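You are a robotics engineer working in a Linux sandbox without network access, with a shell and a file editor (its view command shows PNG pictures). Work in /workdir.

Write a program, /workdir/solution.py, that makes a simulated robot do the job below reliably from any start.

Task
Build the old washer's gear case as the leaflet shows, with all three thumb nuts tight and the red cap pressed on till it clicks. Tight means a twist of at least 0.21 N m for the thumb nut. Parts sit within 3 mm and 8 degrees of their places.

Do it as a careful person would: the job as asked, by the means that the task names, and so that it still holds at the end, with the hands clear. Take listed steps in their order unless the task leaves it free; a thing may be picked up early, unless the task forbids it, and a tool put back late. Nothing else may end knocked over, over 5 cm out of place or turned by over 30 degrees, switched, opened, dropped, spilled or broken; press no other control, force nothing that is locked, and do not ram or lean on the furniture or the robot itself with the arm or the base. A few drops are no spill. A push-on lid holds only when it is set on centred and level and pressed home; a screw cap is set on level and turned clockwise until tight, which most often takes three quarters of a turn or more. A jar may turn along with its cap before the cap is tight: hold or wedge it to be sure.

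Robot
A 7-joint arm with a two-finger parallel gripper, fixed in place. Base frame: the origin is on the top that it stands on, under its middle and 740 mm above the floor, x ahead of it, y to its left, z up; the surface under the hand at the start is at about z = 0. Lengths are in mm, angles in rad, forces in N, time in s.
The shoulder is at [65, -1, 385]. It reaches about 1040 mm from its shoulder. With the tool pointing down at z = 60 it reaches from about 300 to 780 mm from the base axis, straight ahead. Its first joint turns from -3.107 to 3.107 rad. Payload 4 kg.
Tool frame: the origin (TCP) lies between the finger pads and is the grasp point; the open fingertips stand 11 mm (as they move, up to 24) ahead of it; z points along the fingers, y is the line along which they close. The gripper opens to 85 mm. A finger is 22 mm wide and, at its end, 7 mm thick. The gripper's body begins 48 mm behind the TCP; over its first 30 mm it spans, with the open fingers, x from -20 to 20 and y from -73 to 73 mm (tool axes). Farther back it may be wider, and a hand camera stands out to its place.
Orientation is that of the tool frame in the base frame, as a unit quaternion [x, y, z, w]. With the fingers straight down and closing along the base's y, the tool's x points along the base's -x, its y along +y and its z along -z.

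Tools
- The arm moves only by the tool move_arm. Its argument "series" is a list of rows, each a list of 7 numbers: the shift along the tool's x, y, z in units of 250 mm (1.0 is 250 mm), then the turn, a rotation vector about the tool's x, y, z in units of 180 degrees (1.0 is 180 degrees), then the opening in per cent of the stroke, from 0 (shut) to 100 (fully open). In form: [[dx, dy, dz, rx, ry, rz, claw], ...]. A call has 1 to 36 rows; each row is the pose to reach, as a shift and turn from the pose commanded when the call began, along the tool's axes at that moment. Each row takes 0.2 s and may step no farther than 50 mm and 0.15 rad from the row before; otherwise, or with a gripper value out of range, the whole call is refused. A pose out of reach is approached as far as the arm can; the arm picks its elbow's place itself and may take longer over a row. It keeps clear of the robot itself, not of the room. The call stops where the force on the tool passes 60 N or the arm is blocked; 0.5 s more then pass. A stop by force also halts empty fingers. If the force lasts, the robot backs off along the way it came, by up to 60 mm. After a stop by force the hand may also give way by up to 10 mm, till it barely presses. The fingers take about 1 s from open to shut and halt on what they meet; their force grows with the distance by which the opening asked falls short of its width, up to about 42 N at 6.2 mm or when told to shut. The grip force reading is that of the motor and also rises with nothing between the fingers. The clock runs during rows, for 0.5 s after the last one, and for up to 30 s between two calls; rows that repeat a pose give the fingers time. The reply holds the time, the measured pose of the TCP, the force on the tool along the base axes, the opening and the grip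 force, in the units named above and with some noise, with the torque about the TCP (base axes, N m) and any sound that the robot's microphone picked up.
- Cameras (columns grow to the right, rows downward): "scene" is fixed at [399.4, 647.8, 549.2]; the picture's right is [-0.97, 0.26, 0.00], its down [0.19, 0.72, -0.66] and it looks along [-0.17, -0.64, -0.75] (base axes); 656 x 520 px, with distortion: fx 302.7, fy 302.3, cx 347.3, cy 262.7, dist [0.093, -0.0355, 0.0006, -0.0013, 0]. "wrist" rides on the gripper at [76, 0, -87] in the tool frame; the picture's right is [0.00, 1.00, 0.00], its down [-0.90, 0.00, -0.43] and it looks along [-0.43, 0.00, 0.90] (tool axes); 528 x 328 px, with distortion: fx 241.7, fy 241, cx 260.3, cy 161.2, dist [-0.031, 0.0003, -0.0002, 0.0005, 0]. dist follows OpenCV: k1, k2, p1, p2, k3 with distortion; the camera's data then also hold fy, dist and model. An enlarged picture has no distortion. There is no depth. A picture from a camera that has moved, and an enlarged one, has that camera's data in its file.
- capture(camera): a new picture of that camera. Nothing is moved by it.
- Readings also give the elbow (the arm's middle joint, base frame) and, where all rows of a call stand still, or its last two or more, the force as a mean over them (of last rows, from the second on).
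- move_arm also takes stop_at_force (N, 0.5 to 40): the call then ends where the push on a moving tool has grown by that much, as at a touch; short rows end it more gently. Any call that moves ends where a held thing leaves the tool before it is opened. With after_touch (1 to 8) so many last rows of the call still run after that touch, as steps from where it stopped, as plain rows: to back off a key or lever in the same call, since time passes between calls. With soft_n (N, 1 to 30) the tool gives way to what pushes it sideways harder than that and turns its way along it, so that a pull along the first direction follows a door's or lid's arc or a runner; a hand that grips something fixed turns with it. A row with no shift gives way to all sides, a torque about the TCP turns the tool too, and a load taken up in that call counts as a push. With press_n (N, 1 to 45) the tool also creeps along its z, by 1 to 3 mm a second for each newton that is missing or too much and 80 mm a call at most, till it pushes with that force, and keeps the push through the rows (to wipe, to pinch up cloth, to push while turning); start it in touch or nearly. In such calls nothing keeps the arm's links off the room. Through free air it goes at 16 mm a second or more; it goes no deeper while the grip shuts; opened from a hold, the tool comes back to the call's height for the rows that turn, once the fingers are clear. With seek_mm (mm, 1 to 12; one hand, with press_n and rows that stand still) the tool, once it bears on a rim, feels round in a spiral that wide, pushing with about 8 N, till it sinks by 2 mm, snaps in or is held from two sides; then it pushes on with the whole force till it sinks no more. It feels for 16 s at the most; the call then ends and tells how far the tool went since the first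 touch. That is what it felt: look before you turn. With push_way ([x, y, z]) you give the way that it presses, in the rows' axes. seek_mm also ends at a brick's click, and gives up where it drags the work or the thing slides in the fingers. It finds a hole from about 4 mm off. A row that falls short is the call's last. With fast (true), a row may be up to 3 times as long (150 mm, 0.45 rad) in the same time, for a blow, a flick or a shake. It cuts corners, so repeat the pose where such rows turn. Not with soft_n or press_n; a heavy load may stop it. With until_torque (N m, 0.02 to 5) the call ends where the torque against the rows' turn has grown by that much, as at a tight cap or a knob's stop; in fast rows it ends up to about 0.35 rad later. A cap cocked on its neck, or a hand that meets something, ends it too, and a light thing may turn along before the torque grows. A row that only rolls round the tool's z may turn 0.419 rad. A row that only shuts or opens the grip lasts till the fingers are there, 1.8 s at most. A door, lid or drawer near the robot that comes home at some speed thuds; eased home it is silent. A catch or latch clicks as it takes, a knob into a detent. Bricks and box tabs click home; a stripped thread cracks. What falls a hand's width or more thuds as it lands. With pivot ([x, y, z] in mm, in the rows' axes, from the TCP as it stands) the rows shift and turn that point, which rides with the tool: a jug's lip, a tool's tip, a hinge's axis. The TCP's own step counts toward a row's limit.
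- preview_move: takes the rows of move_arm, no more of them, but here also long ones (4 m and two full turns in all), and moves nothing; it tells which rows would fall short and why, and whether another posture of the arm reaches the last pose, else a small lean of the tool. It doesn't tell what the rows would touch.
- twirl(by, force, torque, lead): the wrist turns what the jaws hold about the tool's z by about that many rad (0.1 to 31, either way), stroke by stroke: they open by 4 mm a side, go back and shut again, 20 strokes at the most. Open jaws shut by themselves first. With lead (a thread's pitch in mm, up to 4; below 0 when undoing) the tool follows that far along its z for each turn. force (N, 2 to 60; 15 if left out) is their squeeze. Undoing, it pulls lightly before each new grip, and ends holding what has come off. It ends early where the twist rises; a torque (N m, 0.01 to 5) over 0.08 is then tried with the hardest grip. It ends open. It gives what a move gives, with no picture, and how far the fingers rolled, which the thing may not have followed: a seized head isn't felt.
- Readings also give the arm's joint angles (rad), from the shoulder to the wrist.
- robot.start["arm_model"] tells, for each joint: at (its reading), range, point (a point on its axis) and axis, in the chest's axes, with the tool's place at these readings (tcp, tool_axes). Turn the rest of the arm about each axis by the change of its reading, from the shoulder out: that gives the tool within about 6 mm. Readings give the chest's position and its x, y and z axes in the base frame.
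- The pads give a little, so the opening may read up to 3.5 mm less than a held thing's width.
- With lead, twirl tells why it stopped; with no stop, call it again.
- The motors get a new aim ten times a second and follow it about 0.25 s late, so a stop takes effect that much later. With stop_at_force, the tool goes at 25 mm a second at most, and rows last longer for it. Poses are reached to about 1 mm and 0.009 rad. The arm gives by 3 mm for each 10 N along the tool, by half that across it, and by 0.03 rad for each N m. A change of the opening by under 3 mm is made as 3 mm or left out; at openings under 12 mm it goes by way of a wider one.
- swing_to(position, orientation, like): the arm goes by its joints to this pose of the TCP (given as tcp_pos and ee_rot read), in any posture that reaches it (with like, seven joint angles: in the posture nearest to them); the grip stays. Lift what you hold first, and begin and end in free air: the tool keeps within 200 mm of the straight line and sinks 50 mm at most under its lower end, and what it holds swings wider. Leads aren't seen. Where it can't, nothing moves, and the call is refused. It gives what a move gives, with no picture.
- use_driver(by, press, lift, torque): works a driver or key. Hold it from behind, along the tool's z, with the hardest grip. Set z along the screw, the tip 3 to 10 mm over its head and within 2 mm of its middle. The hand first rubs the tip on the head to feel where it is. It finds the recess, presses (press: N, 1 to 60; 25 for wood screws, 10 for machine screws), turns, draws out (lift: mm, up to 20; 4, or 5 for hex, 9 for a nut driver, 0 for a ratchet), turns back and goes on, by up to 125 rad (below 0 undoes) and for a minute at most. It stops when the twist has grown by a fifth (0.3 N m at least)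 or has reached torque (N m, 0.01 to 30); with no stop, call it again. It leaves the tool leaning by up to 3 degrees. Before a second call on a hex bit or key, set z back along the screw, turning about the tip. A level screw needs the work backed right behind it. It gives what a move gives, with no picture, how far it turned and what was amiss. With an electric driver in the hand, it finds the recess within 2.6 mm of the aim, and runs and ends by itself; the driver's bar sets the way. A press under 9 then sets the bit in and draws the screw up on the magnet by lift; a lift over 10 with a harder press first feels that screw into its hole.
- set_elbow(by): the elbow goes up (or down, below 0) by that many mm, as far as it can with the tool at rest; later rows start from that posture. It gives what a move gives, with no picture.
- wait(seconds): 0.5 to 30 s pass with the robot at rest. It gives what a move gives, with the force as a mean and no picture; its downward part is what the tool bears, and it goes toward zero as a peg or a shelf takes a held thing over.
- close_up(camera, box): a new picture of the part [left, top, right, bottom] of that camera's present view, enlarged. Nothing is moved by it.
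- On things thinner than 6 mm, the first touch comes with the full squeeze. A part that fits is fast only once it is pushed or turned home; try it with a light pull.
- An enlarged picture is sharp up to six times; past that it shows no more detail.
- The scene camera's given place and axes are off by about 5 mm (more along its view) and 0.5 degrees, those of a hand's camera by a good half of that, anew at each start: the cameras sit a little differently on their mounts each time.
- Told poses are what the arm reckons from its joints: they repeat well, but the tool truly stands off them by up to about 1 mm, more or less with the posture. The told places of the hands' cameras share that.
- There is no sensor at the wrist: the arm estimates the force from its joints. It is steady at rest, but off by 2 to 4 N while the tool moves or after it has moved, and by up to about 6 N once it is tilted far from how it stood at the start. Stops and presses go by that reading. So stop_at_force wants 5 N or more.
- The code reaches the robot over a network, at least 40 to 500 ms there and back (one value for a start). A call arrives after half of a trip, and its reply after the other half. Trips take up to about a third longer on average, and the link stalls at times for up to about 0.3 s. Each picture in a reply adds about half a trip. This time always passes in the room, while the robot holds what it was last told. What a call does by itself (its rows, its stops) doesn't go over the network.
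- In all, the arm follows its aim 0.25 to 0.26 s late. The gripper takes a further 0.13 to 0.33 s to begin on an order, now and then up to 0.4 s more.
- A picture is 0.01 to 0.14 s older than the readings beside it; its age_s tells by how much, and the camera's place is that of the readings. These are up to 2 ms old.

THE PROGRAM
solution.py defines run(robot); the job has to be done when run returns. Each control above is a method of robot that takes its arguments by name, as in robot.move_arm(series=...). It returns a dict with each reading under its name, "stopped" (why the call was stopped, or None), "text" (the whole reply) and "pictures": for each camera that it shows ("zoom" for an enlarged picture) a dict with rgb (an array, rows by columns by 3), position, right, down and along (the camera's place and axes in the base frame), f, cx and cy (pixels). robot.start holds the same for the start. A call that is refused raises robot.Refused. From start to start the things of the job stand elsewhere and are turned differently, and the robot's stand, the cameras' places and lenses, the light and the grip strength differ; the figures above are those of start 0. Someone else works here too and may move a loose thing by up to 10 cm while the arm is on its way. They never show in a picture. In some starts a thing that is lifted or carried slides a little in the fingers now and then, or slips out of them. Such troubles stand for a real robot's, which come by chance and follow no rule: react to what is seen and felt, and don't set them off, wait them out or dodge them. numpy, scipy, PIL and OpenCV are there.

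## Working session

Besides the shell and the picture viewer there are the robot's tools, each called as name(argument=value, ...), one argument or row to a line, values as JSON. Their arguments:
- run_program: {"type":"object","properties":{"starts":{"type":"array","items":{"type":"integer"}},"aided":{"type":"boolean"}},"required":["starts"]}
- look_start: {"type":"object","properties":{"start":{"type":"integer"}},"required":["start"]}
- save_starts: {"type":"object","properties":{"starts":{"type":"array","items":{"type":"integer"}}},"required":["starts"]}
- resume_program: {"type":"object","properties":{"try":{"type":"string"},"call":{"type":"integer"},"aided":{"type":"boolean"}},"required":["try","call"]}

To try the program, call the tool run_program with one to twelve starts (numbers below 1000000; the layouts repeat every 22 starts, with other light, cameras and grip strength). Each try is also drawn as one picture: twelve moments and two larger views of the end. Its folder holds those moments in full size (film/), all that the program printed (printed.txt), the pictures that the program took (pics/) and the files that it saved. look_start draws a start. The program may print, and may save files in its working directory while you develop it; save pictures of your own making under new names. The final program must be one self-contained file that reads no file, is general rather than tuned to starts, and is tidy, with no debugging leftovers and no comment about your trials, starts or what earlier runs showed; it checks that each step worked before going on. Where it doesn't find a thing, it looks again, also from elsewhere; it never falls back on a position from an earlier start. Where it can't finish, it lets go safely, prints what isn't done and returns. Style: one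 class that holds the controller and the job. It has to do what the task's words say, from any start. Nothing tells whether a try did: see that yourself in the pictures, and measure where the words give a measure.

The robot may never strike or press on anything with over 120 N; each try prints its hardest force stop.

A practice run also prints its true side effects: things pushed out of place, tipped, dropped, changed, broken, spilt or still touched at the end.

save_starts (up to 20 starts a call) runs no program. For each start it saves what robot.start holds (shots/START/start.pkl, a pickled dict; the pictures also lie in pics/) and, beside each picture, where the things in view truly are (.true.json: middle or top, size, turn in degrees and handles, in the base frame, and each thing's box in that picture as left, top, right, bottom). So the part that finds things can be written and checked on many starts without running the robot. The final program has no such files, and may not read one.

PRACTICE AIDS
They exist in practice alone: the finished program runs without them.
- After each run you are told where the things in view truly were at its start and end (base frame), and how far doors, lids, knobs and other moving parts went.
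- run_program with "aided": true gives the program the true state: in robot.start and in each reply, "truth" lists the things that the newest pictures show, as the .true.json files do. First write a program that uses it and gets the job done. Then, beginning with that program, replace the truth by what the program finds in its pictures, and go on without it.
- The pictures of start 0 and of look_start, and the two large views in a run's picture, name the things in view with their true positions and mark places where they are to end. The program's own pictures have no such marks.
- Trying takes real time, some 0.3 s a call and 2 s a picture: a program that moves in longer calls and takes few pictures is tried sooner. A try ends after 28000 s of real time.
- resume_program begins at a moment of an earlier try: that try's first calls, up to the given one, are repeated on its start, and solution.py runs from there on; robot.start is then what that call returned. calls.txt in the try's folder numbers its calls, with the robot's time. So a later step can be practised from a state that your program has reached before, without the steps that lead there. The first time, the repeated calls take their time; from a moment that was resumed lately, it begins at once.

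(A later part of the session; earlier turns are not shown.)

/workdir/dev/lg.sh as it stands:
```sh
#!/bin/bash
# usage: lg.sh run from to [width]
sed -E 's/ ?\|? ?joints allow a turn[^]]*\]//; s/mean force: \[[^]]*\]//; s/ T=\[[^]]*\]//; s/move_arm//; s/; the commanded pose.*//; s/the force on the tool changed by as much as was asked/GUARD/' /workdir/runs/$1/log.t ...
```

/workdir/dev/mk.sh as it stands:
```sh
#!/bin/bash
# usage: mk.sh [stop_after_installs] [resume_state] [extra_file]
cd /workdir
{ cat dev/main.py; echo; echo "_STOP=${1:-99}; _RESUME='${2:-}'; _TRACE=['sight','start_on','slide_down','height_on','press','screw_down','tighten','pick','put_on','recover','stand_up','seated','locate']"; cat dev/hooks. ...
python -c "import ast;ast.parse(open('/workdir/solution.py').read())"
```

```bash
cd /workdir && dev/lg.sh 014_start0 0 100 | tail -60; nproc; dev/mk.sh && echo ok
```

```text
#23 t=51 r=2 [18] pick<install {'stop_at_force': 10} p=[478.4, 470.9, 40.9] F=[-0.3, 0.4, 1.4] gap=35.9 gf=0.0 j7=0.70 
#24 t=52 r=3 [1] grip<pick  p=[478.5, 470.9, 40.7] F=[-0.5, 0.3, 1.4] gap=26.0 gf=42.0 j7=0.70 
  -> pick None
#25 t=56 r=3 [11] travel<sight  p=[350.4, 343.3, 131.2] F=[-0.6, 0.1, 0.5] gap=26.0 gf=41.5 j7=0.67 
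   fit measure_held bearing [350.59, 344.34, 105.53] axis [-0.0, -0.002] head -0.0 score 0.78 tint [0.62, 0.21] d=[0.2, 0.3, 0.1]
   fit sight post tip [350.39, 344.54, 36.58] axis [0.0, 0.0] head 0.0 score 0.78 tint [1.0, 1.0] d=[0.2, -0.2, 0.0]
  -> sight None
#27 t=57 r=1 [2] start_on<put_on  p=[350.6, 343.6, 75.3] F=[-0.5, 0.6, 1.8] gap=26.0 gf=41.6 j7=0.66 
#28 t=58 r=1 [1] start_on<put_on  p=[350.4, 343.3, 69.7] F=[0.0, -0.3, 0.8] gap=26.0 gf=41.9 j7=0.67 
#29 t=60 r=2 [3] start_on<put_on  p=[350.3, 343.7, 66.7] F=[0.0, -1.0, 4.7] gap=26.0 gf=41.2 j7=0.67 
  -> start_on True
#30 t=61 r=2 [3] put_on<install  p=[350.8, 344.2, 63.0] F=[-2.2, -1.4, 10.6] gap=26.0 gf=42.2 j7=0.66 
#31 t=62 r=2 [1] let_go<put_on  p=[350.8, 344.2, 62.9] F=[-0.6, 1.3, 3.2] gap=26.0 gf=41.5 j7=0.66 
#32 t=64 r=3 [1] grip<let_go  p=[350.2, 342.5, 62.0] F=[-0.3, -1.0, 2.1] gap=31.2 gf=0.1 j7=0.66 
#33 t=65 r=3 [2] let_go<put_on  p=[350.2, 344.2, 128.4] F=[-0.5, -1.3, 1.3] gap=31.5 gf=0.0 j7=0.65 
  -> put_on None
#34 t=67 r=1 [3] travel<height_on  p=[350.1, 344.1, 128.0] F=[-0.5, -1.3, 1.3] gap=31.5 gf=0.1 j7=0.65 
   fit height_on bearing [350.62, 344.85, 37.13] axis [-0.0, -0.005] head -0.0 score 0.81 tint [0.73, 0.0] d=[0.2, 0.3, 15.6]
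  -> height_on 15.550037187474132
#36 t=69 r=1 [2] press<install  p=[350.8, 345.0, 128.4] F=[-0.9, -0.1, 1.2] gap=14.8 gf=0.0 j7=0.56 
#37 t=70 r=0 [1] grip<press  p=[350.6, 345.0, 128.5] F=[-0.9, -0.1, 1.3] gap=14.8 gf=0.1 j7=0.56 
#38 t=71 r=1 [2] press<install  p=[350.3, 344.6, 74.5] F=[-1.1, 0.3, 1.9] gap=14.8 gf=0.1 j7=0.55 
#39 t=73 r=2 [7] press<install  p=[350.1, 344.5, 57.2] F=[-3.0, -3.6, 16.3] gap=14.8 gf=0.5 j7=0.55 
#40 t=74 r=2 [2] press<install  p=[350.2, 344.4, 56.0] F=[-3.6, -6.6, 25.5] gap=15.2 gf=1.7 j7=0.55 
#41 t=75 r=2 [2] press<install  p=[350.4, 344.5, 55.9] F=[-4.9, -8.6, 34.1] gap=15.6 gf=2.8 j7=0.55 
#42 t=77 r=2 [2] press<install  p=[350.3, 344.5, 129.2] F=[-0.4, 0.7, 1.0] gap=14.8 gf=0.0 j7=0.57 
  -> press True
#43 t=78 r=1 [3] travel<height_on  p=[350.3, 344.3, 129.3] F=[-0.4, 0.7, 0.8] gap=14.8 gf=0.1 j7=0.57 
   fit height_on bearing [350.57, 345.33, 22.11] axis [0.003, -0.001] head 0.0 score 0.66 tint [0.64, 0.0] d=[0.2, 0.8, 0.5]
  -> height_on 0.5307778017816247
== install 2 bush at call 44 t=78 real=71
#45 t=82 r=1 [8] travel<locate  p=[484.8, 413.9, 129.2] F=[1.4, 0.4, -0.1] gap=25.6 gf=0.1 j7=0.77 
   fit locate bush [485.26, 414.22, 7.11] axis [0.0, 0.0] head 0.0 score 0.81 tint [0.83, 0.0] d=[-0.0, -0.1, -0.5]
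  -> locate Thing(name='bush', pose=array([[  1.  ,   0.  ,   0.  , 485.26],
       [  0.  ,   1.  ,   0.  , 414.43],
       [  0.  ,   0.  ,   1.  ,   7.58],
       [  0.  ,   0.  ,   0.  ,   1.  ]]), likeness=np.float64(0.7437393330729659))
#47 t=84 r=1 [3] travel<pick  p=[485.1, 415.0, 128.9] F=[0.1, -0.5, 1.4] gap=25.6 gf=0.0 j7=0.77 
#48 t=88 r=2 [16] pick<install {'stop_at_force': 10} p=[485.3, 414.4, 50.1] F=[0.1, 0.7, 1.9] gap=25.6 gf=0.1 j7=0.76 
#49 t=90 r=3 [1] grip<pick  p=[485.3, 414.3, 50.2] F=[0.3, 0.7, 2.1] gap=14.1 gf=41.8 j7=0.76 
  -> pick None
#50 t=93 r=4 [14] travel<sight  p=[380.3, 342.1, 147.8] F=[0.0, 0.5, 1.5] gap=14.1 gf=42.1 j7=0.10 
   fit measure_held bush [379.98, 342.26, 105.06] axis [0.002, 0.006] head -44.7 score 0.69 tint [0.76, 0.0] d=[-0.4, 0.2, -0.1]
   fit sight pin tip [381.66, 344.82, 50.58] axis [0.0, 0.0] head 0.0 score 0.67 tint [1.0, 1.0] d=[-0.2, 0.3, 0.0]
  -> sight None
#52 t=95 r=1 [1] start_on<put_on  p=[382.6, 344.0, 106.2] F=[-1.1, 0.1, 1.2] gap=14.1 gf=41.4 j7=0.11 
#53 t=96 r=1 [1] start_on<put_on  p=[381.4, 344.8, 101.4] F=[0.1, -1.2, 1.1] gap=14.1 gf=41.8 j7=0.11 
#54 t=97 r=2 [3] start_on<put_on  p=[381.1, 344.4, 94.7] F=[-1.3, -0.5, 0.6] gap=14.1 gf=42.0 j7=0.12 
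  -> start_on True
#55 t=100 r=7 [9] slide_down<put_on {'stop_at_force': 12} p=[381.7, 344.6, 64.1] F=[-1.4, -0.1, 3.7] gap=14.1 gf=41.4 j7=0.12 
  -> slide_down True
#56 t=101 r=3 [1] let_go<put_on  p=[381.6, 344.6, 64.2] F=[-0.4, -0.4, 3.0] gap=14.1 gf=42.6 j7=0.12 
#57 t=102 r=4 [1] grip<let_go  p=[380.4, 345.1, 62.7] F=[-1.4, 0.3, 1.4] gap=19.9 gf=0.0 j7=0.12 
#58 t=103 r=1 [2] let_go<put_on  p=[381.0, 344.2, 129.5] F=[-0.3, 0.6, 1.8] gap=19.9 gf=0.0 j7=0.13 
  -> put_on None
#59 t=105 r=1 [3] travel<height_on  p=[381.4, 345.6, 128.8] F=[-0.4, -0.3, 1.7] gap=19.9 gf=0.1 j7=0.13 
   fit height_on bush [381.33, 345.02, 21.37] axis [0.004, 0.005] head -0.0 score 0.82 tint [0.63, 0.0] d=[-0.3, 0.2, -0.2]
  -> height_on -0.21236820915164145
#61 t=107 r=1 [3] finish<run  p=[381.6, 345.2, 228.2] F=[-1.3, 1.3, 0.4] gap=19.9 gf=0.1 j7=0.08 
== end at call 61 t=107 real=105
2
ok
```

run_program(
  starts=[0,1,2,3,4,6],
)

```text
start 0: the program ran to its end; ended at 1249 s after 743 calls; force stops 0; side effects: none; picture: runs/015_start0/film.png
truly, at the start (base frame, mm): thrust bearing middle [478.0, 472.0, 20.0], turned -180.0 degrees; thrust bearing middle [528.0, 472.0, 20.0], turned -180.0 degrees; flanged bush middle [485.0, 415.0, 26.0], turned -180.0 degrees; planet gear middle [215.0, 465.0, 21.0], turned -180.0 degrees; flanged bush middle [540.0, 415.0, 26.0], turned -180.0 degrees; planet gear middle [153.0, 465.0, 21.0], turned -180.0 degrees; flanged bush middle [595.0, 415.0, 26.0], turned -180.0 degrees; planet gear middle [91.0, 465.0, 21.0], turned -180.0 degrees; flanged bush middle [650.0, 415.0, 26.0], turned -180.0 degrees; planet gear middle [29.0, 465.0, 21.0], turned -180.0 degrees; sun gear shaft middle [485.0, 340.0,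 51.0], turned -180.0 degrees; ring gear middle [615.0, 298.0, 27.0], turned -180.0 degrees; gear case cover middle [160.0, 303.0, 19.0], turned 180.0 degrees; shaft seal middle [25.0, 270.0, 20.0], turned -180.0 degrees; belt pulley middle [28.0, 345.0, 16.0], turned -180.0 degrees; thumb nut middle [585.0, 472.0, 16.0], turned -180.0 degrees
truly, at the end (base frame, mm): ring gear middle [351.0, 347.0, 41.0], turned -136.0 degrees; gear case cover middle [350.0, 335.0, 70.0], turned 179.0 degrees; belt pulley middle [351.0, 346.0, 99.0], turned -180.0 degrees; thumb nut middle [412.0, 382.0, 73.0], turned 46.0 degrees; thumb nut middle [290.0, 383.0, 73.0], turned 9.0 degrees; thumb nut middle [350.0, 276.0, 73.0], turned -165.0 degrees; shaft cap middle [351.0, 347.0, 116.0], turned 167.0 degrees; gear case base middle [351.0, 347.0, 45.0], turned 180.0 degrees; green work board middle [350.0, 361.0, 9.0], turned 180.0 degrees; leaflet middle [413.0, 81.0, 133.0], turned 175.0 degrees
planet: stopped in row 2: the held thing left the tool; the commanded pose is now the measured one
The gear case is built: the thumb nuts are tight and the cap has clicked.

start 1: the program ran to its end; ended at 709 s after 409 calls; force stops 0; side effects: none; picture: runs/015_start1/film.png
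truly, at the start (base frame, mm): thrust bearing middle [478.0, 472.0, 20.0], turned -180.0 degrees; thrust bearing middle [528.0, 472.0, 20.0], turned -180.0 degrees; flanged bush middle [485.0, 415.0, 26.0], turned -180.0 degrees; planet gear middle [215.0, 465.0, 21.0], turned -180.0 degrees; flanged bush middle [540.0, 415.0, 26.0], turned -180.0 degrees; planet gear middle [153.0, 465.0, 21.0], turned -180.0 degrees; flanged bush middle [595.0, 415.0, 26.0], turned -180.0 degrees; planet gear middle [91.0, 465.0, 21.0], turned -180.0 degrees; flanged bush middle [650.0, 415.0, 26.0], turned -180.0 degrees; planet gear middle [29.0, 465.0, 21.0], turned -180.0 degrees; sun gear shaft middle [485.0, 340.0, 51.0], turned -180.0 degrees; ring gear middle [615.0, 298.0, 27.0], turned -180.0 degrees; gear case cover middle [160.0, 303.0, 19.0], turned 180.0 degrees; shaft seal middle [25.0, 270.0, 20.0], turned -180.0 degrees; belt pulley middle [28.0, 345.0, 16.0], turned -180.0 degrees; thumb nut middle [585.0, 472.0, 16.0], turned -180.0 degrees
truly, at the end (base frame, mm): thrust bearing middle [350.0, 346.0, 27.0], turned 180.0 degrees; thrust bearing middle [366.0, 330.0, 62.0], turned -131.0 degrees; flanged bush middle [351.0, 377.0, 40.0], turned 158.0 degrees; planet gear middle [351.0, 377.0, 45.0], turned -179.0 degrees; flanged bush middle [319.0, 345.0, 40.0], turned -135.0 degrees; planet gear middle [319.0, 346.0, 45.0], turned 180.0 degrees; flanged bush middle [350.0, 314.0, 40.0], turned 174.0 degrees; planet gear middle [350.0, 313.0, 45.0], turned 173.0 degrees; flanged bush middle [382.0, 346.0, 40.0], turned 135.0 degrees; planet gear middle [382.0, 346.0, 45.0], turned 179.0 degrees; sun gear shaft middle [379.0, 319.0, 50.0], turned -104.0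 degrees; ring gear middle [615.0, 298.0, 27.0], turned -180.0 degrees; gear case cover middle [160.0, 303.0, 19.0], turned -180.0 degrees; shaft seal middle [25.0, 270.0, 20.0], turned -180.0 degrees; belt pulley middle [28.0, 345.0, 16.0], turned -180.0 degrees; thumb nut middle [585.0, 472.0, 16.0], turned -180.0 degrees
bearing: stopped in row 2: the held thing left the tool; the commanded pose is now the measured one
bush: stopped in row 5: the held thing left the tool; the commanded pose is now the measured one
bush: the fingers did not close on it
bush: it is no longer where it was
bearing: stopped in row 3: the held thing left the tool; the commanded pose is now the measured one
bearing: it is no longer where it was
bearing: it is no longer where it was
bearing: it is no longer where it was
bearing: it is no longer where it was
bearing: the fingers did not close on it
bearing: it is no longer where it was
bearing: it is no longer where it was
bearing: it is no longer where it was
bearing: it is no longer where it was
bearing: it is no longer where it was
bearing: it is no longer where it was
bearing: it is no longer where it was
bearing: it is no longer where it was
bearing: the fingers did not close on it
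Not finished: the bearing could not be fitted. Still to be fitted: 1 bearing, 1 ring, 1 cover, 3 nut, 1 seal, 1 pulley, 1 cap.

start 2: the program ran to its end; ended at 659 s after 245 calls; force stops 0; side effects: none; picture: runs/015_start2/film.png
truly, at the start (base frame, mm): thrust bearing middle [478.0, 472.0, 20.0], turned -180.0 degrees; thrust bearing middle [528.0, 472.0, 20.0], turned -180.0 degrees; flanged bush middle [485.0, 415.0, 26.0], turned -180.0 degrees; planet gear middle [215.0, 465.0, 21.0], turned -180.0 degrees; flanged bush middle [540.0, 415.0, 26.0], turned -180.0 degrees; planet gear middle [153.0, 465.0, 21.0], turned -180.0 degrees; flanged bush middle [595.0, 415.0, 26.0], turned -180.0 degrees; planet gear middle [91.0, 465.0, 21.0], turned -180.0 degrees; flanged bush middle [650.0, 415.0, 26.0], turned -180.0 degrees; planet gear middle [29.0, 465.0, 21.0], turned -180.0 degrees; sun gear shaft middle [485.0, 340.0, 51.0], turned -180.0 degrees; ring gear middle [615.0, 298.0, 27.0], turned -180.0 degrees; gear case cover middle [160.0, 303.0, 19.0], turned 180.0 degrees; shaft seal middle [25.0, 270.0, 20.0], turned -180.0 degrees; belt pulley middle [28.0, 345.0, 16.0], turned -180.0 degrees; thumb nut middle [585.0, 472.0, 16.0], turned -180.0 degrees
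truly, at the end (base frame, mm): thrust bearing middle [350.0, 346.0, 27.0], turned 180.0 degrees; thrust bearing middle [528.0, 472.0, 20.0], turned -180.0 degrees; flanged bush middle [382.0, 346.0, 40.0], turned 134.0 degrees; planet gear middle [382.0, 346.0, 45.0], turned 180.0 degrees; flanged bush middle [350.0, 377.0, 40.0], turned -178.0 degrees; planet gear middle [350.0, 377.0, 45.0], turned 180.0 degrees; flanged bush middle [319.0, 345.0, 40.0], turned -135.0 degrees; planet gear middle [320.0, 346.0, 64.0], turned 179.0 degrees; flanged bush middle [350.0, 314.0, 40.0], turned -165.0 degrees; planet gear middle [29.0, 465.0, 21.0], turned -180.0 degrees; sun gear shaft middle [485.0, 340.0, 51.0], turned -180.0 degrees; ring gear middle [615.0, 298.0, 27.0], turned -180.0 degrees; gear case cover middle [160.0, 303.0, 19.0], turned -180.0 degrees; shaft seal middle [25.0, 270.0, 20.0], turned -180.0 degrees; belt pulley middle [28.0, 345.0, 16.0], turned -180.0 degrees; thumb nut middle [585.0, 472.0, 16.0], turned -180.0 degrees
bush: the fingers did not close on it
bush: it is no longer where it was
planet: it is no longer where it was
planet: it is no longer where it was
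planet: it is no longer where it was
planet: it is no longer where it was
planet: it is no longer where it was
planet: it is no longer where it was
planet: it is no longer where it was
planet: it is no longer where it was
planet: it is no longer where it was
planet: it is no longer where it was
planet: it is no longer where it was
planet: it is no longer where it was
planet: it is no longer where it was
planet: it is no longer where it was
planet: it is no longer where it was
Not finished: the planet could not be fitted. Still to be fitted: 1 bearing, 2 planet, 1 sun, 1 ring, 1 cover, 3 nut, 1 seal, 1 pulley, 1 cap.

start 3: the program ran to its end; ended at 1163 s after 730 calls; force stops 1, the hardest at 64 N; side effects: none; picture: runs/015_start3/film.png
truly, at the start (base frame, mm): thrust bearing middle [478.0, 472.0, 20.0], turned -180.0 degrees; thrust bearing middle [528.0, 472.0, 20.0], turned -180.0 degrees; flanged bush middle [485.0, 415.0, 26.0], turned -180.0 degrees; planet gear middle [215.0, 465.0, 21.0], turned -180.0 degrees; flanged bush middle [540.0, 415.0, 26.0], turned -180.0 degrees; planet gear middle [153.0, 465.0, 21.0], turned -180.0 degrees; flanged bush middle [595.0, 415.0, 26.0], turned -180.0 degrees; planet gear middle [91.0, 465.0, 21.0], turned -180.0 degrees; flanged bush middle [650.0, 415.0, 26.0], turned -180.0 degrees; planet gear middle [29.0, 465.0, 21.0], turned -180.0 degrees; sun gear shaft middle [485.0, 340.0, 51.0], turned -180.0 degrees; ring gear middle [615.0, 298.0, 27.0], turned -180.0 degrees; gear case cover middle [160.0, 303.0, 19.0], turned 180.0 degrees; shaft seal middle [25.0, 270.0, 20.0], turned -180.0 degrees; belt pulley middle [28.0, 345.0, 16.0], turned -180.0 degrees; thumb nut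 middle [585.0, 472.0, 16.0], turned -180.0 degrees
truly, at the end (base frame, mm): ring gear middle [352.0, 346.0, 41.0], turned -136.0 degrees; gear case cover middle [351.0, 334.0, 71.0], turned 179.0 degrees; belt pulley middle [352.0, 345.0, 99.0], turned -180.0 degrees; thumb nut middle [413.0, 381.0, 73.0], turned 22.0 degrees; thumb nut middle [290.0, 382.0, 73.0], turned -158.0 degrees; thumb nut middle [351.0, 275.0, 73.0], turned -117.0 degrees; shaft cap middle [352.0, 346.0, 116.0], turned -180.0 degrees; gear case base middle [351.0, 346.0, 45.0], turned 179.0 degrees; green work board middle [350.0, 360.0, 9.0], turned 180.0 degrees; leaflet middle [336.0, 72.0, 133.0], turned 177.0 degrees
planet: stopped in row 2: the held thing left the tool; the commanded pose is now the measured one
planet: stopped in row 1: the force on the tool passed its limit at 64 N (the readings are from after the stop); the commanded pose is now the measured one
The gear case is built: the thumb nuts are tight and the cap has clicked.

start 4: the program ran to its end; ended at 1317 s after 919 calls; force stops 0; side effects: none; picture: runs/015_start4/film.png
truly, at the start (base frame, mm): thrust bearing middle [478.0, 472.0, 20.0], turned -180.0 degrees; thrust bearing middle [528.0, 472.0, 20.0], turned -180.0 degrees; flanged bush middle [485.0, 415.0, 26.0], turned -180.0 degrees; planet gear middle [215.0, 465.0, 21.0], turned -180.0 degrees; flanged bush middle [540.0, 415.0, 26.0], turned -180.0 degrees; planet gear middle [153.0, 465.0, 21.0], turned -180.0 degrees; flanged bush middle [595.0, 415.0, 26.0], turned -180.0 degrees; planet gear middle [91.0, 465.0, 21.0], turned -180.0 degrees; flanged bush middle [650.0, 415.0, 26.0], turned -180.0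 degrees; planet gear middle [29.0, 465.0, 21.0], turned -180.0 degrees; sun gear shaft middle [485.0, 340.0, 51.0], turned -180.0 degrees; ring gear middle [615.0, 298.0, 27.0], turned -180.0 degrees; gear case cover middle [160.0, 303.0, 19.0], turned 180.0 degrees; shaft seal middle [25.0, 270.0, 20.0], turned -180.0 degrees; belt pulley middle [28.0, 345.0, 16.0], turned -180.0 degrees; thumb nut middle [585.0, 472.0, 16.0], turned -180.0 degrees
truly, at the end (base frame, mm): ring gear middle [349.0, 346.0, 41.0], turned -136.0 degrees; gear case cover middle [349.0, 334.0, 71.0], turned 179.0 degrees; belt pulley middle [350.0, 346.0, 99.0], turned 180.0 degrees; thumb nut middle [412.0, 380.0, 73.0], turned 11.0 degrees; thumb nut middle [289.0, 382.0, 73.0], turned -120.0 degrees; thumb nut middle [349.0, 275.0, 73.0], turned -116.0 degrees; shaft cap middle [350.0, 346.0, 116.0], turned 180.0 degrees; gear case base middle [350.0, 346.0, 45.0], turned 179.0 degrees; green work board middle [350.0, 360.0, 9.0], turned 180.0 degrees; leaflet middle [357.0, 79.0, 133.0], turned 179.0 degrees
planet: it is no longer where it was
The gear case is built: the thumb nuts are tight and the cap has clicked.

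start 6: the program ran to its end; ended at 801 s after 327 calls; force stops 0; side effects: none; picture: runs/015_start6/film.png
truly, at the start (base frame, mm): thrust bearing middle [478.0, 472.0, 20.0], turned -180.0 degrees; thrust bearing middle [528.0, 472.0, 20.0], turned -180.0 degrees; flanged bush middle [485.0, 415.0, 26.0], turned -180.0 degrees; planet gear middle [215.0, 465.0, 21.0], turned -180.0 degrees; flanged bush middle [540.0, 415.0, 26.0], turned -180.0 degrees; planet gear middle [153.0, 465.0, 21.0], turned -180.0 degrees; flanged bush middle [595.0, 415.0, 26.0], turned -180.0 degrees; planet gear middle [91.0, 465.0, 21.0], turned -180.0 degrees; flanged bush middle [650.0, 415.0, 26.0], turned -180.0 degrees; planet gear middle [29.0, 465.0, 21.0], turned -180.0 degrees; sun gear shaft middle [485.0, 340.0, 51.0], turned -180.0 degrees; ring gear middle [615.0, 298.0, 27.0], turned -180.0 degrees; gear case cover middle [160.0, 303.0, 19.0], turned 180.0 degrees; shaft seal middle [25.0, 270.0, 20.0], turned -180.0 degrees; belt pulley middle [28.0, 345.0, 16.0], turned -180.0 degrees; thumb nut middle [585.0, 472.0, 16.0], turned -180.0 degrees
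truly, at the end (base frame, mm): thrust bearing middle [350.0, 346.0, 27.0], turned -180.0 degrees; thrust bearing middle [528.0, 472.0, 20.0], turned -180.0 degrees; flanged bush middle [502.0, 433.0, 17.0], turned 121.0 degrees; planet gear middle [215.0, 465.0, 21.0], turned -180.0 degrees; flanged bush middle [350.0, 377.0, 40.0], turned -179.0 degrees; planet gear middle [153.0, 465.0, 21.0], turned -180.0 degrees; flanged bush middle [319.0, 345.0, 40.0], turned 180.0 degrees; planet gear middle [91.0, 465.0, 21.0], turned -180.0 degrees; flanged bush middle [350.0, 314.0, 40.0], turned 180.0 degrees; planet gear middle [29.0, 465.0, 21.0], turned -180.0 degrees; sun gear shaft middle [485.0, 340.0, 51.0], turned 179.0 degrees; ring gear middle [615.0, 298.0, 27.0], turned -180.0 degrees; gear case cover middle [160.0, 303.0, 19.0], turned 180.0 degrees; shaft seal middle [25.0, 270.0, 20.0], turned -180.0 degrees; belt pulley middle [28.0, 345.0, 16.0], turned 180.0 degrees; thumb nut middle [585.0, 472.0, 16.0], turned 180.0 degrees
bearing: stopped in row 3: the held thing left the tool; the commanded pose is now the measured one
bush: stopped in row 6: the held thing left the tool; the commanded pose is now the measured one
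bush: stopped in row 11: the held thing left the tool; the commanded pose is now the measured one
bush: it is no longer where it was
bush: it is no longer where it was
bush: it is no longer where it was
bush: it is no longer where it was
bush: a pose was out of reach
bush: it is no longer where it was
bush: it is no longer where it was
bush: it is no longer where it was
bush: it is no longer where it was
bush: it is no longer where it was
bush: it is no longer where it was
bush: it is no longer where it was
bush: it is no longer where it was
bush: it is no longer where it was
bush: it is no longer where it was
bush: it is no longer where it was
bush: it is no longer where it was
bush: it is no longer where it was
bush: it is no longer where it was
Not finished: the bush could not be fitted. Still to be fitted: 1 bearing, 1 bush, 4 planet, 1 sun, 1 ring, 1 cover, 3 nut, 1 seal, 1 pulley, 1 cap.
```

```bash
cd /workdir && for s in 0 1 2 3 4 6; do echo "--- $s"; grep -E "^== |!!" runs/015_start$s/log.txt | cut -c1-110 | awk '{printf "%s | ", $0} END {print ""}' | sed 's/== install //g; s/ at call / @/g; s/Setback //g' | cut -c1-1500; done
```

```text
--- 0
1 bearing @19 t=36 real=42 | 2 bush @44 t=79 real=85 | 3 bush @60 t=105 real=116 | 4 bush @76 t=133 real=148 | 5 bush @92 t=160 real=186 | 6 planet @108 t=186 real=222 | 7 planet @125 t=212 real=256 | 8 planet @142 t=238 real=312 |   !! press: stopped in row 2: the held thing left the tool; the commanded pose is now the measured one | 9 planet @168 t=276 real=398 | 10 sun @192 t=311 real=481 | 11 bearing @208 t=334 real=521 | 12 ring @234 t=373 real=615 | 13 cover @250 t=398 real=658 | 14 nut @266 t=425 real=703 | 15 nut @368 t=616 real=1268 | 16 nut @578 t=966 real=2474 | 17 seal @676 t=1148 real=2997 | 18 pulley @701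 t=1187 real=3102 | 19 cap @717 t=1213 real=3152 | == end @743 t=1249 real=3223 | 
--- 1
1 bearing @19 t=32 real=36 |   !! press: stopped in row 2: the held thing left the tool; the commanded pose is now the measured one | 2 bush @53 t=76 real=84 |   !! sight: stopped in row 5: the held thing left the tool; the commanded pose is now the measured one |   !! put_on: stopped in row 5: the held thing left the tool; the commanded pose is now the measured on |   !! pick: the fingers did not close on it |   !! pick: it is no longer where it was | 3 bush @104 t=168 real=177 | 4 bush @120 t=190 real=208 | 5 bush @136 t=213 real=237 | 6 planet @152 t=235 real=264 | 7 planet @168 t=254 real=291 | 8 planet @193 t=284 real=363 | 9 planet @210 t=308 real=412 | 10 sun @235 t=339 real=496 | 11 bearing @266 t=373 real=568 |   !! press: stopped in row 3: the held thing left the tool; the commanded pose is now the measured one |   !! pick: it is no longer where it was |   !! pick: it is no longer where it was |   !! pick: it is no longer where it was |   !! pick: it is no longer where it was |   !! pick: the fingers did not close on it |   !! pick: it is no longer where it was |   !! pick: it is no longer where it was |   !! pick: it is no longer where it was |   !! pick: it is no longer where it was |   !! pick: it is no longer where it was |   !! pick: it is no longer where it was |   !! pick: it is no longer where it was |   !! pick: it is no longer where it was |   !! pick: the fingers did not close on it | == end @409 t=709 real=988 | 
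--- 2
1 bearing @19 t=38 real=39 | 2 bush @44 t=80 real=84 |   !! pick: the fingers did not close on it |   !! pick: it is no longer where it was | 3 bush @83 t=157 real=155 | 4 bush @99 t=182 real=189 | 5 bush @115 t=208 real=223 | 6 planet @131 t=233 real=254 | 7 planet @148 t=257 real=292 | 8 planet @165 t=281 real=333 |   !! pick: it is no longer where it was |   !! pick: it is no longer where it was |   !! pick: it is no longer where it was |   !! pick: it is no longer where it was |   !! pick: it is no longer where it was |   !! pick: it is no longer where it was |   !! pick: it is no longer where it was |   !! pick: it is no longer where it was |   !! pick: it is no longer where it was |   !! pick: it is no longer where it was |   !! pick: it is no longer where it was |   !! pick: it is no longer where it was |   !! pick: it is no longer where it was |   !! pick: it is no longer where it was |   !! pick: it is no longer where it was | == end @245 t=659 real=846 | 
--- 3
1 bearing @19 t=37 real=42 | 2 bush @44 t=77 real=87 | 3 bush @60 t=100 real=118 | 4 bush @76 t=126 real=149 | 5 bush @92 t=151 real=178 | 6 planet @108 t=175 real=213 | 7 planet @124 t=196 real=244 |   !! press: stopped in row 2: the held thing left the tool; the commanded pose is now the measured one | 8 planet @151 t=231 real=319 |   !! start_on: stopped in row 1: the force on the tool passed its limit at 64 N (the readings are from |   !! put_on: stopped in row 1: the force on the tool passed its limit at 64 N (the readings are from a | 9 planet @178 t=266 real=405 | 10 sun @194 t=290 real=442 | 11 bearing @210 t=311 real=481 | 12 ring @236 t=347 real=564 | 13 cover @252 t=372 real=609 | 14 nut @268 t=402 real=665 | 15 nut @387 t=598 real=1226 | 16 nut @567 t=901 real=2235 | 17 seal @665 t=1074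 real=2743 | 18 pulley @689 t=1107 real=2811 | 19 cap @705 t=1131 real=2857 | == end @730 t=1163 real=2912 | 
--- 4
1 bearing @19 t=34 real=37 | 2 bush @46 t=76 real=91 | 3 bush @62 t=99 real=118 | 4 bush @78 t=124 real=149 | 5 bush @94 t=149 real=181 | 6 planet @110 t=172 real=211 |   !! pick: it is no longer where it was | 7 planet @131 t=205 real=261 | 8 planet @147 t=227 real=294 | 9 planet @164 t=251 real=334 | 10 sun @181 t=276 real=377 | 11 bearing @202 t=302 real=430 | 12 ring @227 t=337 real=504 | 13 cover @243 t=360 real=539 | 14 nut @259 t=384 real=579 | 15 nut @378 t=580 real=1169 | 16 nut @709 t=1018 real=2741 | 17 seal @855 t=1230 real=3501 | 18 pulley @879 t=1263 real=3582 | 19 cap @895 t=1288 real=3642 | == end @919 t=1317 real=3716 | 
--- 6
1 bearing @19 t=37 real=42 |   !! press: stopped in row 3: the held thing left the tool; the commanded pose is now the measured one | 2 bush @54 t=89 real=93 |   !! sight: stopped in row 6: the held thing left the tool; the commanded pose is now the measured one |   !! put_on: stopped in row 6: the held thing left the tool; the commanded pose is now the measured on | 3 bush @94 t=174 real=178 |   !! sight: stopped in row 11: the held thing left the tool; the commanded pose is now the measured on |   !! put_on: stopped in row 11: the held thing left the tool; the commanded pose is now the measured o | 4 bush @122 t=223 real=232 |   !! pick: it is no longer where it was |   !! pick: it is no longer where it was |   !! pick: it is no longer where it was | 5 bush @155 t=304 real=321 |   !! pick: it is no longer where it was |   !! pick: a pose was out of reach |   !! pick: it is no longer where it was |   !! pick: it is no longer where it was |   !! pick: it is no longer where it was |   !! pick: it is no longer where it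 was |   !! pick: it is no longer where it was |   !! pick: it is no longer where it was |   !! pick: it is no longer where it was |   !! pick: it is no longer where it was |   !! pick: it is no longer where it was |   !! pick: it is no longer where it was |   !! pick: it is no longer where it was |   !! pick: it is no longer where it was |   !! pick: it is no longer where it was |   !! pick: it is no longer where it was | == end @327 t=801 real=830 | 
```

```bash
cd /workdir && dev/lg.sh 015_start1 30 104 230 | grep -v "^ *\[" | cut -c1-230
```

```text
#30 t=54 r=2 [3] put_on<install  p=[350.5, 344.0, 63.1] F=[-1.9, 1.0, 11.7] gap=26.0 gf=32.1 j7=0.75 
#31 t=55 r=2 [1] let_go<put_on  p=[350.5, 344.0, 63.1] F=[-0.6, 3.3, 3.0] gap=26.0 gf=32.0 j7=0.75 
#32 t=56 r=4 [1] grip<let_go  p=[350.3, 343.5, 62.6] F=[-1.3, 3.0, 1.8] gap=30.8 gf=0.0 j7=0.75 
#33 t=57 r=2 [2] let_go<put_on  p=[350.5, 342.7, 128.8] F=[0.5, -0.1, -2.1] gap=32.0 gf=0.1 j7=0.76 
  -> put_on None
#34 t=58 r=1 [3] travel<height_on  p=[350.2, 344.3, 128.4] F=[0.4, -0.8, -2.7] gap=32.0 gf=0.0 j7=0.76 
   fit height_on bearing [350.44, 344.99, 36.96] axis [-0.004, -0.014] head -0.0 score 0.84 tint [0.83, 0.0] d=[0.2, 0.3, 15.3]
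  -> height_on 15.27527174527087
#36 t=60 r=1 [2] press<install  p=[350.9, 345.0, 127.6] F=[0.4, 0.1, -0.9] gap=14.8 gf=0.1 j7=0.85 
#37 t=60 r=0 [1] grip<press  p=[350.6, 344.9, 127.4] F=[0.4, 0.1, -0.9] gap=14.8 gf=0.0 j7=0.85 
#38 t=62 r=0 [2] press<install  p=[350.0, 344.6, 74.5] F=[1.9, 0.4, 0.7] gap=14.8 gf=0.1 j7=0.84 
#39 t=64 r=3 [7] press<install  p=[350.5, 345.3, 57.9] F=[-1.4, -2.3, 16.6] gap=15.2 gf=1.6 j7=0.84 
#40 t=64 r=2 [2] press<install  p=[351.0, 345.3, 55.9] F=[-1.5, -3.8, 23.8] gap=16.0 gf=2.4 j7=0.84 
#41 t=66 r=3 [2] press<install  p=[352.3, 345.6, 55.8] F=[-2.6, -4.7, 32.4] gap=16.0 gf=2.8 j7=0.84 
#42 t=67 r=2 [2] press<install  p=[349.4, 343.2, 63.3] F=[-2.3, 0.1, -2.7] gap=14.8 gf=0.1 j7=0.83 stopped in row 2: the held thing left the tool
  !! press: Setback stopped in row 2: the held thing left the tool
#43 t=68 r=1 [2] withdraw<regroup  p=[350.0, 344.2, 125.8] F=[1.3, -0.6, -0.2] gap=14.8 gf=0.1 j7=0.81 
#44 t=69 r=1 [3] travel<height_on  p=[350.6, 344.8, 127.1] F=[1.4, -1.3, -0.3] gap=14.8 gf=0.0 j7=0.82 
   fit height_on bearing [350.15, 344.93, 21.83] axis [-0.001, -0.005] head -0.0 score 0.71 tint [0.71, 0.0] d=[-0.1, 0.2, 0.2]
  -> height_on 0.15159614223406592
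#46 t=70 r=1 [1] press<install  p=[350.4, 345.0, 128.1] F=[1.3, -0.6, -0.9] gap=14.8 gf=0.0 j7=0.82 
#47 t=71 r=0 [1] grip<press  p=[350.4, 344.9, 128.0] F=[1.3, -0.6, -0.9] gap=14.8 gf=0.1 j7=0.82 
#48 t=72 r=0 [2] press<install  p=[350.4, 345.0, 58.2] F=[0.5, 0.5, -0.9] gap=14.8 gf=0.1 j7=0.81 
#49 t=73 r=2 [3] press<install  p=[350.5, 345.2, 55.9] F=[-1.7, -1.4, 12.2] gap=15.2 gf=0.7 j7=0.81 
#50 t=74 r=2 [2] press<install  p=[350.7, 345.3, 55.8] F=[-3.3, -3.6, 22.8] gap=15.6 gf=1.8 j7=0.81 
#51 t=75 r=2 [2] press<install  p=[350.3, 344.2, 129.2] F=[0.8, 1.3, -0.1] gap=14.8 gf=0.0 j7=0.84 
  -> press True
#52 t=76 r=1 [3] travel<height_on  p=[350.2, 344.5, 128.9] F=[1.0, 1.3, -0.1] gap=14.8 gf=0.1 j7=0.84 
   fit height_on bearing [350.14, 345.16, 22.13] axis [-0.0, -0.01] head -0.0 score 0.71 tint [0.71, 0.0] d=[-0.1, 0.4, 0.4]
  -> height_on 0.4444936078132429
== install 2 bush at call 53 t=76 real=84
#54 t=79 r=1 [7] travel<overview  p=[349.3, 396.7, 292.8] F=[0.1, -1.4, -0.6] gap=85.2 gf=0.0 j7=0.64 
  -> take_stock bearing 526,471,8 0.72; bush 650,415,8 0.70; bush 485,415,8 0.69; bush 540,414,8 0.56; cap 490,264,8 0.74; cover 160,315,8 0.54; nut 585,471,8 0.84; nut 635,471,8 0.83; nut 684,472,8 0.78; planet 153,465,8 0.56; pl
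   fit fit_tilted bush [551.61, 413.84, -4.28] axis [-0.383, -0.345] head -91.6 score 0.32 tint [0.53, 0.17] d=[22.6, -5.2, -45.9]
   fit fit_tilted bush [555.95, 412.21, -13.29] axis [-0.253, -0.297] head -92.7 score 0.36 tint [0.57, 0.18] d=[2.2, 1.2, -8.8]
   fit fit_tilted bush [556.03, 412.2, -13.53] axis [-0.231, -0.31] head -92.4 score 0.36 tint [0.58, 0.18] d=[-1.1, 1.4, -0.3]
   fit fit_tilted bush [556.1, 412.15, -13.6] axis [-0.255, -0.309] head -92.4 score 0.36 tint [0.57, 0.18] d=[-0.4, 0.5, -0.1]
#56 t=85 r=3 [13] travel<overview  p=[369.6, 381.8, 207.6] F=[0.2, 1.8, -1.4] gap=85.2 gf=0.1 j7=-0.40 
#58 t=91 r=3 [22] travel<overview  p=[331.0, 350.4, 208.1] F=[-0.4, 0.5, -1.4] gap=85.2 gf=0.1 j7=1.67 
#59 t=92 r=1 [1] travel<overview  p=[331.0, 350.7, 208.1] F=[-0.3, 0.5, -1.3] gap=85.2 gf=0.1 j7=1.67 
#61 t=97 r=2 [18] travel<overview  p=[99.3, 366.2, 292.9] F=[0.1, 0.2, 0.1] gap=85.2 gf=0.1 j7=0.05 
  -> take_stock bearing 526,471,8 0.72; bush 650,415,8 0.70; bush 485,415,8 0.69; bush 540,414,8 0.56; cap 490,264,8 0.74; cover 160,315,8 0.53; nut 585,471,8 0.84; nut 635,471,8 0.83; nut 684,472,8 0.78; planet 153,465,8 0.56; pl
#63 t=102 r=2 [11] travel<overview  p=[352.5, 369.0, 292.5] F=[-0.2, 1.0, 0.0] gap=85.2 gf=0.1 j7=0.65 
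  -> take_stock bearing 526,471,8 0.72; bush 650,415,8 0.70; bush 485,415,8 0.69; bush 540,414,8 0.56; cap 490,264,8 0.74; cover 160,315,8 0.53; nut 585,471,8 0.84; nut 635,471,8 0.83; nut 684,472,8 0.78; planet 153,465,8 0.56; pl
   fit fit_tilted bush [547.15, 413.9, 4.39] axis [-0.513, 0.054] head 167.0 score 0.28 tint [0.48, 0.17] d=[18.8, -3.2, -37.2]
   fit fit_tilted bush [550.82, 413.35, -2.91] axis [-0.331, 0.024] head 167.7 score 0.37 tint [0.55, 0.17] d=[6.4, 1.4, -8.4]
   fit fit_tilted bush [554.47, 412.49, -10.96] axis [-0.272, 0.078] head 167.7 score 0.38 tint [0.57, 0.17] d=[5.1, 0.1, -8.4]
   fit fit_tilted bush [554.08, 412.64, -9.97] axis [-0.291, 0.056] head 167.7 score 0.37 tint [0.56, 0.17] d=[0.2, 0.6, 0.9]
   fit fit_tilted bush [467.56, 431.07, 24.96] axis [0.0, -0.343] head 0.0 score 0.25 tint [0.19, 0.14] d=[9.7, -6.1, 7.5]
   fit fit_tilted bush [463.69, 426.04, 33.25] axis [0.015, -0.176] head 0.3 score 0.27 tint [0.22, 0.18] d=[-6.4, -2.6, 8.8]
   fit fit_tilted bush [465.13, 423.53, 41.2] axis [-0.098, -0.088] head -0.6 score 0.30 tint [0.28, 0.14] d=[0.2, -1.3, 8.1]
   fit fit_tilted bush [464.14, 423.18, 49.63] axis [-0.152, -0.059] head -0.9 score 0.32 tint [0.31, 0.14] d=[-1.5, 0.2, 8.4]
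#65 t=108 r=3 [11] travel<overview  p=[603.8, 372.1, 292.2] F=[0.1, 0.4, 0.1] gap=85.2 gf=0.0 j7=0.98 
  -> take_stock bearing 526,471,8 0.75; bush 485,415,8 0.69; bush 650,415,8 0.65; bush 540,414,8 0.55; cap 490,264,8 0.74; cover 160,315,8 0.53; nut 585,471,8 0.88; nut 635,471,8 0.79; nut 684,472,8 0.78; planet 153,465,8 0.56; pl
#67 t=113 r=2 [8] travel<locate  p=[484.9, 415.1, 129.1] F=[-1.3, 0.7, 0.2] gap=25.6 gf=0.1 j7=0.80 
   fit locate bush [485.07, 414.25, 7.15] axis [0.0, 0.0] head 0.0 score 0.85 tint [0.89, 0.0] d=[0.5, -0.8, -0.5]
  -> locate Thing(name='bush', pose=array([[  1.  ,   0.  ,   0.  , 485.07],
#69 t=115 r=1 [3] travel<pick  p=[484.8, 414.9, 129.2] F=[-1.4, 0.7, 0.2] gap=25.6 gf=0.1 j7=0.80 
#70 t=118 r=2 [16] pick<install {'stop_at_force': 10} p=[484.8, 414.1, 49.4] F=[0.8, -0.1, -1.9] gap=25.6 gf=0.1 j7=0.80 
#71 t=120 r=3 [1] grip<pick  p=[484.9, 414.2, 49.6] F=[1.2, 0.0, -1.7] gap=14.0 gf=31.9 j7=0.80 
  -> pick None
#72 t=121 r=2 [9] travel<sight  p=[441.2, 399.7, 147.8] F=[1.3, 0.0, 0.8] gap=0.0 gf=25.5 j7=0.75 stopped in row 5: the held thing left the tool
  !! sight: Setback stopped in row 5: the held thing left the tool
  !! put_on: Setback stopped in row 5: the held thing left the tool
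#73 t=123 r=1 [6] travel<height_on  p=[349.9, 376.1, 128.9] F=[0.9, 0.5, -0.7] gap=0.0 gf=26.1 j7=0.63 
   fit height_on bush [351.43, 373.93, 58.2] axis [0.012, -0.011] head 0.0 score 0.17 tint [0.0, 0.0] d=[1.3, -2.3, 36.5]
#75 t=126 r=1 [10] travel<height_on  p=[350.3, 375.7, 129.2] F=[-0.1, 1.5, -0.4] gap=0.0 gf=25.0 j7=1.38 
   fit height_on bush [351.68, 374.95, 14.2] axis [0.018, -0.001] head 0.0 score 0.18 tint [0.0, 0.0] d=[1.5, -1.3, -7.5]
  -> height_on None
#77 t=129 r=1 [11] travel<overview  p=[440.6, 420.2, 292.5] F=[0.0, 1.7, -1.4] gap=85.2 gf=0.0 j7=0.69 
  -> take_stock bearing 530,471,8 0.71; bush 474,415,8 0.74; bush 595,415,8 0.69; bush 540,415,8 0.68; bush 650,415,8 0.65; cap 490,264,8 0.74; cover 160,315,8 0.53; nut 585,471,8 0.88; nut 635,471,8 0.79; nut 684,472,8 0.78; plan
#79 t=133 r=2 [7] travel<locate  p=[474.3, 415.6, 128.8] F=[1.4, 0.5, -0.5] gap=25.6 gf=0.1 j7=0.74 
   fit locate bush [473.63, 415.05, 7.15] axis [0.0, 0.0] head 0.0 score 0.87 tint [0.83, 0.0] d=[0.1, -0.2, -0.5]
  -> locate Thing(name='bush', pose=array([[  1.  ,   0.  ,   0.  , 473.63],
#81 t=135 r=1 [7] travel<pick  p=[473.8, 415.8, 128.3] F=[0.3, 1.4, 0.9] gap=25.6 gf=0.1 j7=0.30 
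#82 t=139 r=4 [16] pick<install {'stop_at_force': 10} p=[473.6, 415.0, 50.0] F=[1.1, -0.6, -1.0] gap=25.6 gf=0.1 j7=0.30 
#83 t=140 r=1 [1] grip<pick  p=[473.6, 414.9, 49.8] F=[1.0, -0.6, -1.0] gap=0.0 gf=26.0 j7=0.30 
  !! pick: Setback the fingers did not close on it
#84 t=141 r=1 [2] withdraw<regroup  p=[473.6, 414.8, 129.7] F=[0.5, 0.4, 0.7] gap=0.0 gf=26.2 j7=0.30 
#85 t=143 r=1 [7] travel<locate  p=[473.5, 415.2, 128.4] F=[1.0, 0.5, 1.1] gap=26.0 gf=0.0 j7=0.74 
   fit locate bush [477.98, 421.11, 8.85] axis [0.0, 0.0] head 0.0 score 0.02 tint [0.0, 0.0] d=[4.4, 5.8, 1.2]
   fit fit_tilted bush [477.98, 421.11, 8.85] axis [0.0, 0.0] head 0.0 score 0.02 tint [0.0, 0.0] d=[4.4, 5.8, 1.2]
   fit fit_tilted bush [475.2, 419.77, 1.69] axis [0.141, -0.003] head 0.0 score 0.03 tint [0.0, 0.0] d=[-5.3, 1.2, -7.5]
   fit fit_tilted bush [475.39, 419.58, 1.31] axis [0.135, -0.006] head 0.0 score 0.03 tint [0.0, 0.0] d=[-1.1, 1.1, -0.3]
   fit fit_tilted bush [474.73, 416.77, -5.5] axis [0.154, -0.008] head 0.0 score 0.03 tint [0.0, 0.0] d=[-1.2, -2.3, -6.8]
   fit fit_tilted bush [484.92, 421.11, 7.83] axis [0.0, -0.867] head 0.0 score 0.07 tint [0.0, 0.0] d=[11.3, 5.8, 0.1]
   fit fit_tilted bush [484.56, 420.68, 7.08] axis [-0.002, -0.872] head -0.1 score 0.07 tint [0.0, 0.0] d=[-2.9, 1.1, 1.2]
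   fit fit_tilted bush [484.18, 420.78, 7.31] axis [-0.001, -0.871] head -0.0 score 0.07 tint [0.0, 0.0] d=[-1.6, 0.8, 1.3]
   fit fit_tilted bush [484.64, 420.9, 7.49] axis [0.0, -0.873] head 0.0 score 0.07 tint [0.0, 0.0] d=[-0.1, 0.4, 0.6]
  -> locate None
  !! pick: Setback it is no longer where it was
#87 t=147 r=2 [6] travel<overview  p=[473.1, 435.9, 292.6] F=[0.3, 0.1, 0.0] gap=85.2 gf=0.1 j7=0.72 
  -> take_stock bearing 529,471,8 0.75; bush 595,415,8 0.66; bush 650,415,8 0.66; bush 540,415,8 0.65; bush 415,470,8 0.52; cap 490,264,8 0.74; cover 160,315,8 0.53; nut 635,471,8 0.79; nut 684,472,8 0.78; nut 585,472,8 0.77; plan
#89 t=150 r=2 [7] travel<locate  p=[415.3, 470.8, 128.3] F=[1.6, 0.4, -0.5] gap=26.4 gf=0.1 j7=0.60 
   fit locate bush [415.64, 469.96, 7.0] axis [0.0, 0.0] head 0.0 score 0.86 tint [0.89, 0.0] d=[0.2, 0.2, -0.7]
  -> locate Thing(name='bush', pose=array([[  1.  ,   0.  ,   0.  , 415.64],
#91 t=152 r=1 [4] travel<pick  p=[415.9, 470.0, 81.6] F=[1.4, 0.9, 0.4] gap=23.7 gf=0.1 j7=0.60 
#92 t=154 r=1 [7] pick<install {'stop_at_force': 10} p=[415.8, 469.8, 50.0] F=[1.4, 0.7, -0.1] gap=23.7 gf=0.0 j7=0.59 
#93 t=156 r=2 [1] grip<pick  p=[415.7, 469.7, 50.0] F=[1.4, 0.8, 0.2] gap=14.0 gf=31.9 j7=0.59 
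  -> pick None
#94 t=158 r=3 [8] travel<sight  p=[350.0, 369.8, 137.3] F=[1.5, 1.1, -0.2] gap=14.0 gf=31.5 j7=0.58 
   fit measure_held bush [349.79, 370.92, 95.14] axis [-0.0, 0.009] head 0.0 score 0.81 tint [0.74, 0.0] d=[-0.2, 0.5, 0.2]
   fit sight pin tip [349.98, 376.16, 50.68] axis [0.0, 0.0] head 0.0 score 0.80 tint [1.0, 0.92] d=[-0.2, -0.1, 0.0]
  -> sight None
#96 t=159 r=1 [1] start_on<put_on  p=[349.3, 374.4, 105.2] F=[-0.7, 1.0, -0.2] gap=14.0 gf=32.1 j7=0.57 
#97 t=160 r=1 [1] start_on<put_on  p=[350.2, 375.1, 101.3] F=[0.9, -0.9, 0.2] gap=14.0 gf=32.1 j7=0.56 
#98 t=161 r=2 [3] start_on<put_on  p=[350.4, 374.7, 94.6] F=[0.2, 0.5, -0.1] gap=14.0 gf=32.7 j7=0.57 
  -> start_on True
#99 t=163 r=9 [9] slide_down<put_on {'stop_at_force': 12} p=[350.6, 375.2, 64.1] F=[-1.0, 1.3, 3.5] gap=14.0 gf=31.4 j7=0.56 
  -> slide_down True
#100 t=164 r=3 [1] let_go<put_on  p=[350.6, 375.2, 64.1] F=[-0.9, 1.7, 1.8] gap=14.0 gf=31.4 j7=0.56 
#101 t=165 r=3 [1] grip<let_go  p=[351.1, 374.3, 62.8] F=[1.3, 0.7, -1.8] gap=20.0 gf=0.1 j7=0.56 
#102 t=166 r=1 [2] let_go<put_on  p=[350.7, 374.5, 118.4] F=[0.4, 0.8, -0.9] gap=20.0 gf=0.1 j7=0.59 
  -> put_on None
#103 t=168 r=1 [3] travel<height_on  p=[349.8, 376.2, 128.6] F=[-0.3, 0.4, -0.3] gap=20.0 gf=0.2 j7=0.58 
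   fit height_on bush [350.43, 375.97, 21.53] axis [-0.001, 0.005] head 0.0 score 0.87 tint [0.67, 0.0] d=[0.5, -0.2, -0.2]
  -> height_on -0.15127121094529627
== install 3 bush at call 104 t=168 real=177
```

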